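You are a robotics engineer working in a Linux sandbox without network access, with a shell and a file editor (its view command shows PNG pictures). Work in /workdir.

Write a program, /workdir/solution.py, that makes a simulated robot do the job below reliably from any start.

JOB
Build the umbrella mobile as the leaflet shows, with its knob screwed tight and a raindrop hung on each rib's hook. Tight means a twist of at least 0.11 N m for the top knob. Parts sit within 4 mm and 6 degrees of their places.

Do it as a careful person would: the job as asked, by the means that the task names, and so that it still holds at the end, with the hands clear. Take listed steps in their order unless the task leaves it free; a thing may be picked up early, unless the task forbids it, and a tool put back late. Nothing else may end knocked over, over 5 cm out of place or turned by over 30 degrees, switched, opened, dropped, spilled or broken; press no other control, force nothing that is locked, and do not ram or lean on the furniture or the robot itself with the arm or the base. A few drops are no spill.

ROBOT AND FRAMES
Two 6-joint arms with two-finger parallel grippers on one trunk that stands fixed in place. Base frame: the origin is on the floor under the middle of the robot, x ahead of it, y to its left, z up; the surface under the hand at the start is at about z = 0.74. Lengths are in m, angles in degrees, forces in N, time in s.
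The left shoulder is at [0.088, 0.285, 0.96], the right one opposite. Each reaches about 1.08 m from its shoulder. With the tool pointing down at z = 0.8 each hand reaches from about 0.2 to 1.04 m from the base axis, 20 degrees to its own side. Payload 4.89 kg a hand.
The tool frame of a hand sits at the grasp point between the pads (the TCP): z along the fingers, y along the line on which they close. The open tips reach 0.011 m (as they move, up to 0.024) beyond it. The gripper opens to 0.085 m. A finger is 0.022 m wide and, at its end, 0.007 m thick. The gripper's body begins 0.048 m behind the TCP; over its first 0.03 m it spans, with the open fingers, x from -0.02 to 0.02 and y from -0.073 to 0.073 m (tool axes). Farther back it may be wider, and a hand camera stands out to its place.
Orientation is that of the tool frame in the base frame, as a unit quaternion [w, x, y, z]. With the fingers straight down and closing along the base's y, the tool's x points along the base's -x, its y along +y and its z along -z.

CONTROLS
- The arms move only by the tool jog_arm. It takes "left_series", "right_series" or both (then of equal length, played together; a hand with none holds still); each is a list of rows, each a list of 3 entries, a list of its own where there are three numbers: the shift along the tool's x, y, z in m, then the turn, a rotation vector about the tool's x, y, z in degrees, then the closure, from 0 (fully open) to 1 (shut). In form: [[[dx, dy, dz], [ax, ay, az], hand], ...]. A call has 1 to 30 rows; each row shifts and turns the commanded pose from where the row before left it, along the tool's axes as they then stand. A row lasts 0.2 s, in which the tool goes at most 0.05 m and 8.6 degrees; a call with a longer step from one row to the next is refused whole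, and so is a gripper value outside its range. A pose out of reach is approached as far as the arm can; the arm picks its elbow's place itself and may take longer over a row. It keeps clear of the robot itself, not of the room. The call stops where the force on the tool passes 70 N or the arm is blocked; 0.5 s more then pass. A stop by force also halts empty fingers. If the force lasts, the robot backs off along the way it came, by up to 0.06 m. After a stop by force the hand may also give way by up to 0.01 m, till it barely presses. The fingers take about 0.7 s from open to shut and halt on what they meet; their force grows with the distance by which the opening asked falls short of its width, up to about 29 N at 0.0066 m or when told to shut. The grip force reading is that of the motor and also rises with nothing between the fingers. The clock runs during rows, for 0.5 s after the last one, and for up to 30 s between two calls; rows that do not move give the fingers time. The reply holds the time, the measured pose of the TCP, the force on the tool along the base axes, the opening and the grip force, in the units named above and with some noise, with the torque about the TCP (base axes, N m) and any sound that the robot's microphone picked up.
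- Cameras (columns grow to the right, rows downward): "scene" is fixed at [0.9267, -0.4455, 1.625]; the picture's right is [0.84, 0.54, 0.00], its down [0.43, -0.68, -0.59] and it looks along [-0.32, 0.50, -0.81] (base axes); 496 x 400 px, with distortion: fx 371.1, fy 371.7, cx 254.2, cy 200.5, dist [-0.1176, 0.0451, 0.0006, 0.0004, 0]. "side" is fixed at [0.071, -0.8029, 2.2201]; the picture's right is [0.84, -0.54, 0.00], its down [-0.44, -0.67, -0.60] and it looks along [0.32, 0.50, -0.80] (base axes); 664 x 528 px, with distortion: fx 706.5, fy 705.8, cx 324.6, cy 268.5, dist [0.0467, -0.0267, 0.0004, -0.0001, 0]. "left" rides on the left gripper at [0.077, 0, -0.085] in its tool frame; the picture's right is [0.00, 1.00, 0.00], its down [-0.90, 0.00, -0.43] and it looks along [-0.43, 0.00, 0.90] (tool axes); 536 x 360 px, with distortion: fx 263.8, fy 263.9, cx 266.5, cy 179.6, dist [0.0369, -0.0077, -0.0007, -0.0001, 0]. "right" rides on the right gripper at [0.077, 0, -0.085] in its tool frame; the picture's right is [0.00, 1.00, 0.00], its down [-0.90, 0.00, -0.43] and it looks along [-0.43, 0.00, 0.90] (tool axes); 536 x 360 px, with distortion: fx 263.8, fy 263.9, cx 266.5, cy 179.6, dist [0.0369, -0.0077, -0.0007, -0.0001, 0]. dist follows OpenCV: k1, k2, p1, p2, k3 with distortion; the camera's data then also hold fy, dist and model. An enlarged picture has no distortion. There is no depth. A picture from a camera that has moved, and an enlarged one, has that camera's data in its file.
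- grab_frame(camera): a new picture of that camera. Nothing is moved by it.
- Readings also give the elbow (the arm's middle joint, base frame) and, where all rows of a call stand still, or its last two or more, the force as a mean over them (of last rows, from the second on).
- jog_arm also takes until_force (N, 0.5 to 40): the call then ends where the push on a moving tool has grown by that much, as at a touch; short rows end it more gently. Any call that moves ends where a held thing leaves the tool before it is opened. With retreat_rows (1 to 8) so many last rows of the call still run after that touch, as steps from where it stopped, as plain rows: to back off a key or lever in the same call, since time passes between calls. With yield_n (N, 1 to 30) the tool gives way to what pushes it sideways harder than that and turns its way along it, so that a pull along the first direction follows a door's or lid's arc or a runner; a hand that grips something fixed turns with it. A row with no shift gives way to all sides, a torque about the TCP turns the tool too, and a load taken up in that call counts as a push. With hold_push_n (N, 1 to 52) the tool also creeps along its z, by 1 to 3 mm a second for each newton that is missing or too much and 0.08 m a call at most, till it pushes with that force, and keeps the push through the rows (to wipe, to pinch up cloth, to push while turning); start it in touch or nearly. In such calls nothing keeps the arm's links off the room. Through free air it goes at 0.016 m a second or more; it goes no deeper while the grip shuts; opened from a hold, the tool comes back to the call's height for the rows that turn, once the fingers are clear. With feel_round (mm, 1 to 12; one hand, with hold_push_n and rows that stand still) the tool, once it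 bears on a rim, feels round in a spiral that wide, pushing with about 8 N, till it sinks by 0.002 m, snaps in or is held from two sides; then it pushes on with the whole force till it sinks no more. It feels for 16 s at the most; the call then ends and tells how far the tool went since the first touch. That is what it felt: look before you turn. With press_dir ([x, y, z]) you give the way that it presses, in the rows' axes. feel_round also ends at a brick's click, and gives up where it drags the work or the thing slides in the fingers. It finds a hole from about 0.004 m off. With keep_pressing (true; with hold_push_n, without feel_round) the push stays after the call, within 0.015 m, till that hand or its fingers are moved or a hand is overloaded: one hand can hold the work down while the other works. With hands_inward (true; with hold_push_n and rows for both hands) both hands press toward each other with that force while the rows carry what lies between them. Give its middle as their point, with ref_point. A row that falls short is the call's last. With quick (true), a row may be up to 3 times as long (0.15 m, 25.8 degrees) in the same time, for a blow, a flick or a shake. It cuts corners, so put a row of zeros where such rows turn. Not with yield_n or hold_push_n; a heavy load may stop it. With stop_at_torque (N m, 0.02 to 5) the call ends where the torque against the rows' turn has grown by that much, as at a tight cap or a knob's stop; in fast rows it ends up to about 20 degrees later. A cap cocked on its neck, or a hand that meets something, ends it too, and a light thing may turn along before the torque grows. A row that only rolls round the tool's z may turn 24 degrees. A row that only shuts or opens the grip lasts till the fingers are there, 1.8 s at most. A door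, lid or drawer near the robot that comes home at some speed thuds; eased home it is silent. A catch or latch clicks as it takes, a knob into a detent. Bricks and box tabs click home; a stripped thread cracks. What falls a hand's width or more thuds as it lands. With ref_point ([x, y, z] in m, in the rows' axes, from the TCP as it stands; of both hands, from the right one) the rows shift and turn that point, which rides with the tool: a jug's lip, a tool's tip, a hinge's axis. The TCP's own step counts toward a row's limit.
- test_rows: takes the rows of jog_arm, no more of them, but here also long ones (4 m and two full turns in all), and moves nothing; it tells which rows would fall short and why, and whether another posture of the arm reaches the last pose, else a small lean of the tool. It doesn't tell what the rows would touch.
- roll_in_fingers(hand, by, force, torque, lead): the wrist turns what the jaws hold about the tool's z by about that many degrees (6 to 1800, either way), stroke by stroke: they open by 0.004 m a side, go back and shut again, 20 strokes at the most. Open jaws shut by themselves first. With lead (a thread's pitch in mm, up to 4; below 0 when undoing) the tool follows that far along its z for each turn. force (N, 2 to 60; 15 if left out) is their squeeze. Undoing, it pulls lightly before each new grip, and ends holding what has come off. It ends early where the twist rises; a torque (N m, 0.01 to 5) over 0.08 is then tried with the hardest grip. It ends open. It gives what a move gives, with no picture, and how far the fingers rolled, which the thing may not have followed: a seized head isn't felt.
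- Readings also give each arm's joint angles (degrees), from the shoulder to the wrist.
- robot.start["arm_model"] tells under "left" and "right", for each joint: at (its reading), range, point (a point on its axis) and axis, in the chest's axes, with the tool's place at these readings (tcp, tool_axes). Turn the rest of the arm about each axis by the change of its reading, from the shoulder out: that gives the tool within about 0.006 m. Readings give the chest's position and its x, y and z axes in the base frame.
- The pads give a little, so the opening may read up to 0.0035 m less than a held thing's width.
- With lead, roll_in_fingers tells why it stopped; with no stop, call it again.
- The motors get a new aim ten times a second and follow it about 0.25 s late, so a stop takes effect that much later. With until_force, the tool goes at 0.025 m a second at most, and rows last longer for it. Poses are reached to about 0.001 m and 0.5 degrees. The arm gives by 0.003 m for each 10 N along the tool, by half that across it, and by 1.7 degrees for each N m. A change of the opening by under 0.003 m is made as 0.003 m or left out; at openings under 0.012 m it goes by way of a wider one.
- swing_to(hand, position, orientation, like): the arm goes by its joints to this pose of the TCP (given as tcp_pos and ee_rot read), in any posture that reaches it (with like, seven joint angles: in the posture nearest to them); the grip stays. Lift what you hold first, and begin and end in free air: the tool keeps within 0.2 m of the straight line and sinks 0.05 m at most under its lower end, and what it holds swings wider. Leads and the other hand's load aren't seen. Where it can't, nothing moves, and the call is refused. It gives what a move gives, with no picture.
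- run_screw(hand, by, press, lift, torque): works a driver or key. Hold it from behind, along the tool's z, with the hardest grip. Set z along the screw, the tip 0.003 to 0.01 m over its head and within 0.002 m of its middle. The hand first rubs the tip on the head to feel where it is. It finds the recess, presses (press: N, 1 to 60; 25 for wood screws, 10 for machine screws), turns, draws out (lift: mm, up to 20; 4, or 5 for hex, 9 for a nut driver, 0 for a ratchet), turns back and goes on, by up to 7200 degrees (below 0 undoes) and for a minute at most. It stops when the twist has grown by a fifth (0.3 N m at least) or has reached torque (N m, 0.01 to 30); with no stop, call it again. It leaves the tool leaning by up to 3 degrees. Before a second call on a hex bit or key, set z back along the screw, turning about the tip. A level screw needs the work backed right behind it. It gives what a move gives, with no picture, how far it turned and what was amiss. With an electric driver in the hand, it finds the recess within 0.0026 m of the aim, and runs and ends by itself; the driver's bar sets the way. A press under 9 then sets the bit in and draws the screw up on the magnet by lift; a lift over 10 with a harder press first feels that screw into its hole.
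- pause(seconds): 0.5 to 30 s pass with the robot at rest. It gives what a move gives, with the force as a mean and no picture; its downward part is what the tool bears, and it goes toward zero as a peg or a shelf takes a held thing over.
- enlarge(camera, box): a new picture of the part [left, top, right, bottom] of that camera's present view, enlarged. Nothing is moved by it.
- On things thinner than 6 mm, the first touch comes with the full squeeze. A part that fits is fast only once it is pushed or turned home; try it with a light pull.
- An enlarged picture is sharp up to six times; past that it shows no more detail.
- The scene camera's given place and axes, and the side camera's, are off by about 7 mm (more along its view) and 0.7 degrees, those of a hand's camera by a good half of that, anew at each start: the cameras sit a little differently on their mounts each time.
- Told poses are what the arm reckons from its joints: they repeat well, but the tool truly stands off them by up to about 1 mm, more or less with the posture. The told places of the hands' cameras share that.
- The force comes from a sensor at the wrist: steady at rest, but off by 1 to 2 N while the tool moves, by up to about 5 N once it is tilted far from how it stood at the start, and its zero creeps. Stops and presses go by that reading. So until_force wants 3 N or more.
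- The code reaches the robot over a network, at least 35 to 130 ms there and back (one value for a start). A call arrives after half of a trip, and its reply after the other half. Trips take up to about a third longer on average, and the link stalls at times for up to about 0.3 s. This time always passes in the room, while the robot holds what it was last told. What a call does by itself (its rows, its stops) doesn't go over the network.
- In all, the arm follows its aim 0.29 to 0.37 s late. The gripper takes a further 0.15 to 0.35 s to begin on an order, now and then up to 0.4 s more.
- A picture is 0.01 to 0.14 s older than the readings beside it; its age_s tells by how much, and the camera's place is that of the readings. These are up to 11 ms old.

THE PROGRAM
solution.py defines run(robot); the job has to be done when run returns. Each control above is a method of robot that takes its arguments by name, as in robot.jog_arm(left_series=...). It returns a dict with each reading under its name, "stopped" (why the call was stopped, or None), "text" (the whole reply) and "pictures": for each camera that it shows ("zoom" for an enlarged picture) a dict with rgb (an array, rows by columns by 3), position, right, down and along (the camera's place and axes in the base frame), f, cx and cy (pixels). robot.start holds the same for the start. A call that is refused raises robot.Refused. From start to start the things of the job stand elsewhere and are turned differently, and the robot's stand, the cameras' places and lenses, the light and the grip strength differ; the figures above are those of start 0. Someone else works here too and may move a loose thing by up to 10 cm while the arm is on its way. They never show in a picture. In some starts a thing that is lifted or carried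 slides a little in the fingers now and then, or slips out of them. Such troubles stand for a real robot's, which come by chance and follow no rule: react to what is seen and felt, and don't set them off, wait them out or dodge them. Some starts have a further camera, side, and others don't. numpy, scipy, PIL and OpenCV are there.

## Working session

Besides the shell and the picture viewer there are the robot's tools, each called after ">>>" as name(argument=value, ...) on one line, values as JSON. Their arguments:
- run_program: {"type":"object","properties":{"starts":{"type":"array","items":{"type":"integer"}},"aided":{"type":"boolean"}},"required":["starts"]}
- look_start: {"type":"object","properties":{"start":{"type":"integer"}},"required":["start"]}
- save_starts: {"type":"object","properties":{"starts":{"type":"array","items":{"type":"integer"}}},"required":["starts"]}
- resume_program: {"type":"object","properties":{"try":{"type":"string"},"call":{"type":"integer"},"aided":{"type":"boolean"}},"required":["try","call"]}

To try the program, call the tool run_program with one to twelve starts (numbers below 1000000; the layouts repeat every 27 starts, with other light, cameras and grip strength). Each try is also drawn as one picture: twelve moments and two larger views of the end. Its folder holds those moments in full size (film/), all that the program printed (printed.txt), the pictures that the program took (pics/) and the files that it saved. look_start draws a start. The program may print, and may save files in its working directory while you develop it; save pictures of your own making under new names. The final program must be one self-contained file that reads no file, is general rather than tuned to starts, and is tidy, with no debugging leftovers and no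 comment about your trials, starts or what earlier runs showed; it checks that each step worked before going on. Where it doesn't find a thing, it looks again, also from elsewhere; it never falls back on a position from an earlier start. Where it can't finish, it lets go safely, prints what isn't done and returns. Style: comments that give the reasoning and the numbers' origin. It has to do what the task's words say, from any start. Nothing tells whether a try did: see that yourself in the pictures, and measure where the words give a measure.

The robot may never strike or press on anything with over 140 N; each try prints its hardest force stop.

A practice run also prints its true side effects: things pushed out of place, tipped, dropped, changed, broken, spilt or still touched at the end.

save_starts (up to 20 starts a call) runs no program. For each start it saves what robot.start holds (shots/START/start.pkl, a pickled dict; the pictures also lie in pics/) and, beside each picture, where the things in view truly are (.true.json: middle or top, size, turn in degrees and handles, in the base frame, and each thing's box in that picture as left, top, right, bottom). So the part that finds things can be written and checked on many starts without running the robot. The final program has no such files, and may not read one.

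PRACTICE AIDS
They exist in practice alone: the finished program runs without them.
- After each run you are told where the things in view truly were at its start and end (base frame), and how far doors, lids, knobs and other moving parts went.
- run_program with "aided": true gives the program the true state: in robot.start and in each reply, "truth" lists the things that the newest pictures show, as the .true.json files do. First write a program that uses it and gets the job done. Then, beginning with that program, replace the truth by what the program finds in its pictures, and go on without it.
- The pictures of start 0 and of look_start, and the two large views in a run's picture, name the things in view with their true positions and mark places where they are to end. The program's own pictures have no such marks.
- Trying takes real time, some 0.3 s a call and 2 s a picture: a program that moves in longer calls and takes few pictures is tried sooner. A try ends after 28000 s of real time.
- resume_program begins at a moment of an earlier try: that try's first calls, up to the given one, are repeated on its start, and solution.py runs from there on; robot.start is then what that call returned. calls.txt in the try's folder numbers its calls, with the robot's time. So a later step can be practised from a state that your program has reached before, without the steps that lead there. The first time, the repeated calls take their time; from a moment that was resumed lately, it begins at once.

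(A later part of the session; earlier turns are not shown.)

View /workdir/v/a.png

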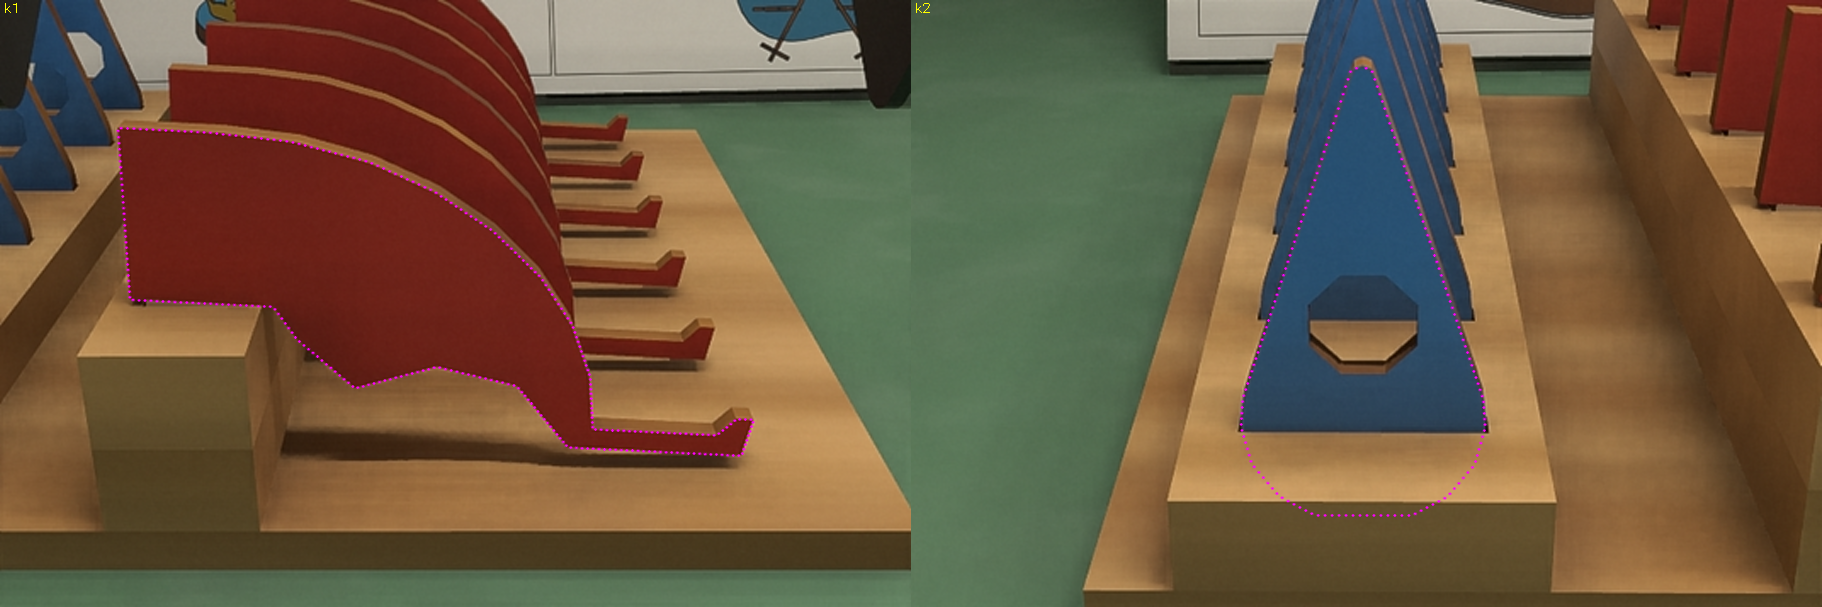

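```bash
cd /workdir && ls -la . src dev runs && cat src/10_frames.py src/20_vision.py
```

```text
.:
total 48
drwxr-xr-x  9 agent agent 4096 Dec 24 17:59 .
drwxr-xr-x 22 root  root  4096 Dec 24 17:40 ..
drwxr-xr-x  2 agent agent 4096 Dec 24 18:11 dev
drwxr-xr-x  2 agent agent 4096 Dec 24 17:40 pics
drwxr-xr-x 10 agent agent 4096 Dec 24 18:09 runs
drwxr-xr-x 16 agent agent 4096 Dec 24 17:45 shots
-rw-r--r--  1 agent agent 4364 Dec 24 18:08 solution.py
drwxr-xr-x  2 agent agent 4096 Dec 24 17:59 src
drwxr-xr-x  3 agent agent 4096 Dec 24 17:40 start0
drwxr-xr-x  2 agent agent 4096 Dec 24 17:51 v

dev:
total 196
drwxr-xr-x 2 agent agent  4096 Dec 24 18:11 .
drwxr-xr-x 9 agent agent  4096 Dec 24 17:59 ..
-rw-r--r-- 1 agent agent 59594 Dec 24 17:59 cal0.pkl
-rw-r--r-- 1 agent agent  2805 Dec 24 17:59 cal0.py
-rw-r--r-- 1 agent agent 92831 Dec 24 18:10 cal1.pkl
-rw-r--r-- 1 agent agent  1488 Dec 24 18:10 cal1.py
-rw-r--r-- 1 agent agent   518 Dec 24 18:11 cal2.py
-rw-r--r-- 1 agent agent   942 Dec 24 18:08 ex1.py
-rw-r--r-- 1 agent agent  2029 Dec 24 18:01 ex2.py
-rw-r--r-- 1 agent agent  2631 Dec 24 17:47 ex_lib.py
-rw-r--r-- 1 agent agent   778 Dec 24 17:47 mont.py
-rw-r--r-- 1 agent agent  3780 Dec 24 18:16 t.py
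-rw-r--r-- 1 agent agent  2252 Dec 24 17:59 tools.py

runs:
total 40
drwxr-xr-x 10 agent agent 4096 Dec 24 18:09 .
drwxr-xr-x  9 agent agent 4096 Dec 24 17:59 ..
drwxr-xr-x  4 agent agent 4096 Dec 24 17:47 002_start0
drwxr-xr-x  4 agent agent 4096 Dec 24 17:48 003_start0
drwxr-xr-x  4 agent agent 4096 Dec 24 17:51 004_start0
drwxr-xr-x  4 agent agent 4096 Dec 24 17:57 005_start0
drwxr-xr-x  4 agent agent 4096 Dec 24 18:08 006_start0
drwxr-xr-x  4 agent agent 4096 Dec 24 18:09 007_start0
drwxr-xr-x  4 agent agent 4096 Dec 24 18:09 007_start1
drwxr-xr-x  4 agent agent 4096 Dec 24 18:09 007_start2

src:
total 24
drwxr-xr-x 2 agent agent 4096 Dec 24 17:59 .
drwxr-xr-x 9 agent agent 4096 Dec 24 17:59 ..
-rw-r--r-- 1 agent agent 1393 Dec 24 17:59 10_frames.py
-rw-r--r-- 1 agent agent 9446 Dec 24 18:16 20_vision.py
import cv2
import numpy as np
from scipy.spatial.transform import Rotation

MM = 0.001


# ---------------------------------------------------------------------------
# Frames. A pose is a 4 x 4 matrix in metres; angles are in degrees.
# ---------------------------------------------------------------------------

def shift(x=0.0, y=0.0, z=0.0):
    T = np.eye(4)
    T[:3, 3] = x, y, z
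    return T


def turn(x=0.0, y=0.0, z=0.0):
    """A turn by the rotation vector (x, y, z)."""
    T = np.eye(4)
    T[:3, :3] = cv2.Rodrigues(np.radians([x, y, z]).astype(float))[0]
    return T


def nudge(v):
    """A small change of pose: three shifts in mm, then three turns in degrees."""
    return shift(*(np.asarray(v[:3]) * MM)) @ turn(*v[3:6])


def as_nudge(T):
    return np.r_[T[:3, 3] / MM, Rotation.from_matrix(T[:3, :3]).as_rotvec(degrees=True)]


def inv(T):
    return np.linalg.inv(T)


def carry(T, points):
    return np.asarray(points, float) @ T[:3, :3].T + T[:3, 3]


def place(T):
    return T[:3, 3].copy()


def yaw_of(T):
    return np.degrees(np.arctan2(T[1, 0], T[0, 0]))


def bearing(v):
    return np.degrees(np.arctan2(v[1], v[0]))


def wrap(angle, period=360.0):
    return (angle + period / 2) % period - period / 2


def upright(p, yaw):
    return shift(*p) @ turn(z=yaw)


def unit(v):
    return v / np.maximum(np.linalg.norm(v, axis=-1, keepdims=True), 1e-12)


# ---------------------------------------------------------------------------
# Vision. Every part has a face of one colour and a known outline. The outline
# is laid into the picture, the nearest border of that colour is sought along
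# each normal, and the pose is solved for by least squares.
# ---------------------------------------------------------------------------

class View:
    """An enlarged, hence undistorted, picture with the camera's pose."""

    def __init__(self, picture, mount=np.eye(4)):
        axes = np.array([picture[k] for k in ("right", "down", "along")], float).T
        self.told = shift(*picture["position"])
        self.told[:3, :3] = Rotation.from_matrix(axes).as_matrix()
        self.pose = self.told @ mount
        self.f = float(picture["f"])
        self.centre = np.array([picture["cx"], picture["cy"]], float)
        self.rgb = cv2.GaussianBlur(np.asarray(picture["rgb"], np.float32), (0, 0), 0.7)
        self.size = np.array(self.rgb.shape[1::-1])

    def pixels(self, points):
        """Where points, given in the camera's frame, lie in the picture."""
        return self.centre + self.f * points[..., :2] / np.maximum(points[..., 2:], 0.01)

    def project(self, points):
        return self.pixels(carry(inv(self.pose), points))

    def on_level(self, pixels, z):
        """The points at height z that these pixels show."""
        pixels = np.asarray(pixels, float)
        rays = np.concatenate([(pixels - self.centre) / self.f, np.ones_like(pixels[..., :1])], -1)
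        rays = rays @ self.pose[:3, :3].T
        eye = place(self.pose)
        return eye + rays * (z - eye[2]) / np.minimum(rays[..., 2:], -1e-3)

    def shows(self, pixels, margin=2):
        return np.all((pixels >= margin) & (pixels <= self.size - 1 - margin), axis=-1)

    def colours(self, pixels):
        return cv2.remap(self.rgb, pixels.astype(np.float32), None, cv2.INTER_LINEAR,
                         borderMode=cv2.BORDER_REPLICATE)


def tint(rgb):
    """Red and blue against green, which shade leaves alone, and the brightness; all as logs."""
    r, g, b = np.moveaxis(np.log(rgb + 12.0), -1, 0)
    return np.stack([r - g, b - g, (r + g + b) / 3], -1)


class Paint:
    """A colour, as ranges of red against green, blue against green and blue against red."""

    def __init__(self, rg=(-9, 9), bg=(-9, 9), br=(-9, 9)):
        self.low, self.high = np.array([rg, bg, br], float).T

    def member(self, rgb):
        t = tint(rgb)
        t[..., 2] = t[..., 1] - t[..., 0]
        return np.clip(0.5 + np.minimum(t - self.low, self.high - t).min(-1) / 0.12, 0, 1)

    def likeness(self, lines):
        """As member, narrowed to the tone that the inner halves of these lines have in this light."""
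        like, t = self.member(lines), tint(lines)
        half = lines.shape[1] // 2
        inner = t[:, :half][like[:, :half] > 0.5]
        if len(inner) < 10:
            return 0 * like
        return like * np.exp(-0.5 * np.sum(((t - np.median(inner, 0)) / [0.25, 0.25, 0.7]) ** 2, -1))


class Outline:
    """Points along the border of a face, with the border's direction and the way out of the face."""

    def __init__(self, points, along, outward, paint):
        self.points, self.along, self.outward, self.paint = points, along, outward, paint

    def seen_from(self, eye):
        return self


def flat_outline(corners, frame, paint, spacing=1.5, hole=False, skip=()):
    """The outline of a polygon (mm) in the x-y plane of frame, less the sides named in skip."""
    corners = np.asarray(corners, float)
    ends = np.roll(corners, -1, axis=0)
    area = np.sum(corners[:, 0] * ends[:, 1] - corners[:, 1] * ends[:, 0])
    side = np.sign(area) * (-1 if hole else 1)
    points, along = [], []
    for i, (a, b) in enumerate(zip(corners, ends)):
        n = 0 if i in skip else int(round(np.linalg.norm(b - a) / spacing))
        for s in (np.arange(n) + 0.5) / max(n, 1):
            points.append([*(a + s * (b - a)) * MM, 0])
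            along.append([*unit(b - a), 0])
    along = np.array(along)
    outward = side * np.cross(along, [0, 0, 1])
    R = frame[:3, :3]
    return Outline(carry(frame, points), along @ R.T, outward @ R.T, paint)


def joined(*outlines):
    fields = [np.concatenate([getattr(o, k) for o in outlines]) for k in ("points", "along", "outward")]
    return Outline(*fields, outlines[0].paint)


class Silhouette:
    """A convex body, given by its corners (mm). Its outline depends on where it is seen from."""

    def __init__(self, corners, paint, spacing=1.0):
        self.points, self.paint, self.spacing = np.asarray(corners, float) * MM, paint, spacing * MM

    def seen_from(self, eye):
        middle = self.points.mean(0)
        ahead = unit(middle - eye)
        across = np.linalg.svd(ahead[None])[2][1:]
        rays = self.points - eye
        flat = 1000 * (rays @ across.T) / (rays @ ahead)[:, None]
        rim = self.points[cv2.convexHull(flat.astype(np.float32), returnPoints=False)[:, 0]]
        sides = np.roll(rim, -1, axis=0) - rim
        lengths = np.linalg.norm(sides, axis=1)
        ends = np.cumsum(lengths)
        walked = np.arange(0, ends[-1], self.spacing)
        i = np.searchsorted(ends, walked)
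        along = unit(sides)[i]
        points = rim[i] + along * (walked - ends[i] + lengths[i])[:, None]
        outward = unit(np.cross(along, points - eye))
        outward *= np.sign(np.sum(outward * (points - middle), axis=1))[:, None]
        return Outline(points, along, outward, self.paint)


def normals_in_picture(view, T, outline):
    """An outline's pixels and outward normals; T is the part's pose in the camera's frame."""
    at = view.pixels(carry(T, outline.points))
    along = unit(view.pixels(carry(T, outline.points + 1e-4 * outline.along)) - at)
    out = view.pixels(carry(T, outline.points + 1e-4 * outline.outward)) - at
    normal = along[:, ::-1] * [1, -1]
    return at, normal * np.sign(np.sum(normal * out, axis=1))[:, None]


def find_borders(view, at, normal, paint, reach):
    """How far out along each normal the paint ends (pixels), and how clearly (0 to 1)."""
    steps = np.arange(-reach - 5, reach + 6)
    line = at[:, None] + steps[None, :, None] * normal[:, None]
    side = normal[:, None, ::-1] * [1, -1]
    rgb = (view.colours(line) + view.colours(line + side) + view.colours(line - side)) / 3
    like = paint.likeness(rgb) * view.shows(line)
    slope = np.linalg.norm(rgb[:, 2:] - rgb[:, :-2], axis=-1)
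    contrast = slope / (np.linalg.norm(rgb[:, 1:-1], axis=-1) + 30)
    k = np.arange(5, len(steps) - 5)
    here, before, after = slope[:, k - 1], slope[:, k - 2], slope[:, k]
    inside = np.maximum(like[:, k - 2], like[:, k - 3])
    outside = np.minimum(like[:, k + 2], like[:, k + 3])
    # A step of 12 % over two pixels is well above the grain and counts in full.
    score = np.minimum(contrast[:, k - 1] / 0.12, 1) * np.maximum(inside - 0.8 * outside, 0)
    score *= (here >= before) & (here > after) & view.shows(line[:, k + 3])
    best = np.argmax(score * np.exp(-0.5 * (steps[k] / (0.8 * reach)) ** 2), axis=1)
    pick = np.arange(len(at)), best
    bend = np.minimum(before[pick] - 2 * here[pick] + after[pick], -1e-6)
    return steps[k][best] + np.clip(0.5 * (before[pick] - after[pick]) / bend, -0.5, 0.5), score[pick]


def fit(sights, poses, spread, reaches=(6, 3, 1.5, 0.8), start=None):
    """Fits outlines to pictures.

    sights lists (view, outline) pairs; poses(x) gives, for each, the part's pose in the
    camera's frame. spread says how far each unknown may lie from zero, reaches how far
    (mm) borders are sought in each round. Returns x and, for each sight, the share of
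    the outline that was found where x puts it.
    """
    spread = np.asarray(spread, float)
    x = np.zeros(len(spread)) if start is None else np.array(start, float)
    for reach in reaches:
        found = []
        for (view, model), T in zip(sights, poses(x)):
            outline = model.seen_from(place(inv(T)))
            at, normal = normals_in_picture(view, T, outline)
            scale = view.f * MM / max(np.median(carry(T, outline.points)[:, 2]), 0.02)
            offset, score = find_borders(view, at, normal, outline.paint, int(max(reach * scale, 3)))
            found.append((view, outline.points, at + offset[:, None] * normal, normal, score, scale))

        def misses(x):
            return [np.sum((view.pixels(carry(T, points)) - border) * normal, axis=1)
                    for (view, points, border, normal, _, _), T in zip(found, poses(x))]

        for tight in (1.0, 0.6, 0.35, 0.35):
            miss = misses(x)
            # Points far off are other edges and get no say. Neighbours share their errors,
            # so a point is trusted to about a pixel only, not to the tenth that it repeats to.
            weight = np.concatenate([s[4] / (1 + (m / max(0.5 * tight * reach * s[5], 0.7)) ** 2) ** 2
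                                     for s, m in zip(found, miss)])
            miss = np.concatenate(miss)
            J = np.stack([np.concatenate(misses(x + 1e-3 * e)) - miss for e in np.eye(len(x))], 1) / 1e-3
            H = J.T @ (weight[:, None] * J) + np.diag(spread ** -2)
            x = x - np.linalg.solve(H, J.T @ (weight * miss) + x / spread ** 2)
    shares = [np.mean((s[4] > 0.25) & (np.abs(m) < max(0.25 * s[5], 1.0))) for s, m in zip(found, misses(x))]
    return x, np.array(shares)
```

```bash
cd /workdir && cat dev/tools.py dev/cal2.py dev/ex2.py dev/mont.py
```

```text
import json,glob,os,sys
from PIL import Image
for _f in sorted(glob.glob('/workdir/src/[1-3]*.py')): exec(open(_f).read())
np.set_printoptions(precision=3,suppress=True,linewidth=170)
def load(path,mount=np.eye(4)):
    d=json.load(open(path+'.json')); d['rgb']=np.array(Image.open(path+'.png').convert('RGB'))
    if 'dist' in d:
        K=np.array([[d['f'],0,d['cx']],[0,d['fy'],d['cy']],[0,0,1]]); K2=K.copy(); K2[1,1]=d['f']
        d['rgb']=cv2.undistort(d['rgb'],K,np.array(d['dist'],float),None,K2)
    v=View(d,mount); v.raw=d['rgb']; v.name=os.path.basename(path); return v
def rect(view,T,x0,x1,y0,y1,ppm,grid=5,label=10):
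    """picture of plane (x,y) of frame T, mm ranges; y up"""
    xs=x0+(np.arange(int((x1-x0)*ppm))+.5)/ppm; ys=y1-(np.arange(int((y1-y0)*ppm))+.5)/ppm
    X,Y=np.meshgrid(xs,ys); P=carry(T,np.stack([X,Y,0*X],-1)*MM)
    im=cv2.remap(view.raw,view.project(P).astype(np.float32),None,cv2.INTER_CUBIC)
    if grid:
        for gx in np.arange(np.ceil(x0/grid)*grid,x1,grid):
            for gy in np.arange(np.ceil(y0/grid)*grid,y1,grid):
                cv2.circle(im,(int((gx-x0)*ppm),int((y1-gy)*ppm)),1,(255,255,255) if (gx%label or gy%label) else (0,255,255),-1)
            if gx%label==0: cv2.putText(im,'%d'%gx,(int((gx-x0)*ppm)-8,12),0,0.4,(255,0,255),1)
        for gy in np.arange(np.ceil(y0/label)*label,y1,label): cv2.putText(im,'%d'%gy,(0,int((y1-gy)*ppm)+4),0,0.4,(255,0,255),1)
    return im
def tile(ims,cols,out='/workdir/v/a.png'):
    w=max(i.shape[1] for i in ims); h=max(i.shape[0] for i in ims); rows=(len(ims)+cols-1)//cols
    W=np.zeros((h*rows,w*cols,3),np.uint8)
    for k,i in enumerate(ims): W[(k//cols)*h:(k//cols)*h+i.shape[0],(k%cols)*w:(k%cols)*w+i.shape[1]]=i
    Image.fromarray(W).save(out)
def overlay(view,items,s=1.0,rot=True):
    im=cv2.resize(view.raw,None,fx=s,fy=s,interpolation=cv2.INTER_CUBIC)
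    for T,m in items:
        Tc=inv(view.pose)@T; o=m.seen_from(place(inv(Tc)))
        for u in view.pixels(carry(Tc,o.points)):
            u=(u+.5)*s-.5
            if abs(u).max()<1e4: cv2.circle(im,(int(u[0]*16),int(u[1]*16)),12,(255,0,255),-1,cv2.LINE_AA,4)
    im=im[::-1,::-1].copy() if rot else im
    cv2.putText(im,view.name,(3,12),0,0.45,(255,255,0),1)
    return im
exec(open('/workdir/dev/tools.py').read())
import pickle
C=pickle.load(open('/workdir/dev/cal1.pkl','rb')); Bl,Br,ML,MR,q=[C[k] for k in ('Bl','Br','ML','MR','q')]
D4,D5,D6=['/workdir/runs/00%d_start0/'%i for i in (4,5,6)]
BLUE=Paint(br=(0.22,9),bg=(-0.08,9)); WOOD=Paint(br=(-1.1,-0.25),rg=(0.02,0.6))
def ngon(n,r,a0=0): a=np.radians(a0+np.arange(n)*360/n); return np.c_[r*np.cos(a),r*np.sin(a)]
def box(x0,x1,y0,y1): return np.array([(x0,y0),(x1,y0),(x1,y1),(x0,y1)],float)
def scl(a,b): return np.diag([a,b,1,1.])
import json
from PIL import Image
DOWN=np.diag([-1.,1,-1,1])
CAM=shift(0.077,0,-0.085); CAM[:3,:3]=Rotation.from_matrix(np.array([[0,1,0],[-0.903,0,-0.43],[-0.43,0,0.903]]).T).as_matrix()
class Arm:
    def __init__(s,robot,name):
        s.r=robot; s.n=name; s.upd(robot.start); s.g=0.0
    def upd(s,r):
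        s.last=r; q=r[s.n+'_ee_rot']; s.T=shift(*r[s.n+'_tcp_pos']); s.T[:3,:3]=Rotation.from_quat([*q[1:],q[0]]).as_matrix()
        s.F=np.array(r[s.n+'_force']); s.w=r[s.n+'_grip_width']; s.gf=r[s.n+'_finger_force']
    def jog(s,rows,**k):
        r=s.r.jog_arm(**{s.n+'_series':rows},**k); s.upd(r)
        if r['stopped']: print('STOP',r['stopped'])
        return r
    def go(s,T,g=None,step=0.045,astep=8.0,rest=2,**k):
        if g is not None: s.g=g
        d=place(T)-place(s.T); R0=s.T[:3,:3]
        rv=Rotation.from_matrix(R0.T@T[:3,:3]).as_rotvec()
        n=max(1,int(np.ceil(np.linalg.norm(d)/step)),int(np.ceil(np.degrees(np.linalg.norm(rv))/astep)))
        rows=[[((R0@Rotation.from_rotvec(rv*i/n).as_matrix()).T@d/n).tolist(),np.degrees(rv/n).tolist(),s.g] for i in range(n)]+[[[0,0,0],[0,0,0],s.g]]*rest
        for i in range(0,len(rows),30): r=s.jog(rows[i:i+30],**k)
        return r
    def grip(s,g):
        s.g=g; return s.jog([[[0,0,0],[0,0,0],g]]*3)
    def look(s,P,dist,yaw,elev):
        T=turn(z=yaw)@turn(y=elev-64.5)@DOWN
        T[:3,3]=np.array(P)-(T@CAM)[:3,2]*dist-(T@CAM)[:3,3]
        return s.go(T)
    def zoom(s,P,half,name):
        d=carry(inv(s.T@CAM),P); u=np.array([266.5,179.6])+263.8*d[:2]/d[2]; h=half*263.8/d[2]
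        b=[int(round(x)) for x in (u[0]-1.49*h,u[1]-h,u[0]+1.49*h,u[1]+h)]
        b=[max(0,b[0]),max(0,b[1]),min(536,b[2]),min(360,b[3])]
        pic=s.r.enlarge(camera=s.n,box=b)['pictures']['zoom']
        Image.fromarray(np.asarray(pic['rgb']).astype(np.uint8)).save(name+'.png')
        json.dump({k:(np.asarray(v).tolist()) for k,v in pic.items() if k!='rgb'},open(name+'.json','w'))
def st(a,t=''): print(t,a.n,np.round(place(a.T),4),a.F,a.w,a.gf)
import sys
from PIL import Image, ImageDraw
import os
def mont(files,cols,out='/workdir/v/a.png',rot=180,scale=1.0):
    ims=[Image.open(f).convert('RGB') for f in files]
    ims=[im.rotate(rot) if rot else im for im in ims]
    if scale!=1: ims=[im.resize((int(im.width*scale),int(im.height*scale)),Image.LANCZOS) for im in ims]
    w=max(i.width for i in ims); h=max(i.height for i in ims)
    rows=(len(ims)+cols-1)//cols
    W=Image.new('RGB',(w*cols,h*rows))
    for i,im in enumerate(ims):
        W.paste(im,((i%cols)*w,(i//cols)*h))
        ImageDraw.Draw(W).text(((i%cols)*w+3,(i//cols)*h+3),os.path.basename(files[i])[:-4],fill=(255,255,0))
    W.save(out)
if __name__=='__main__':
    mont(sys.argv[4:],int(sys.argv[1]),rot=int(sys.argv[2]),scale=float(sys.argv[3]))
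```

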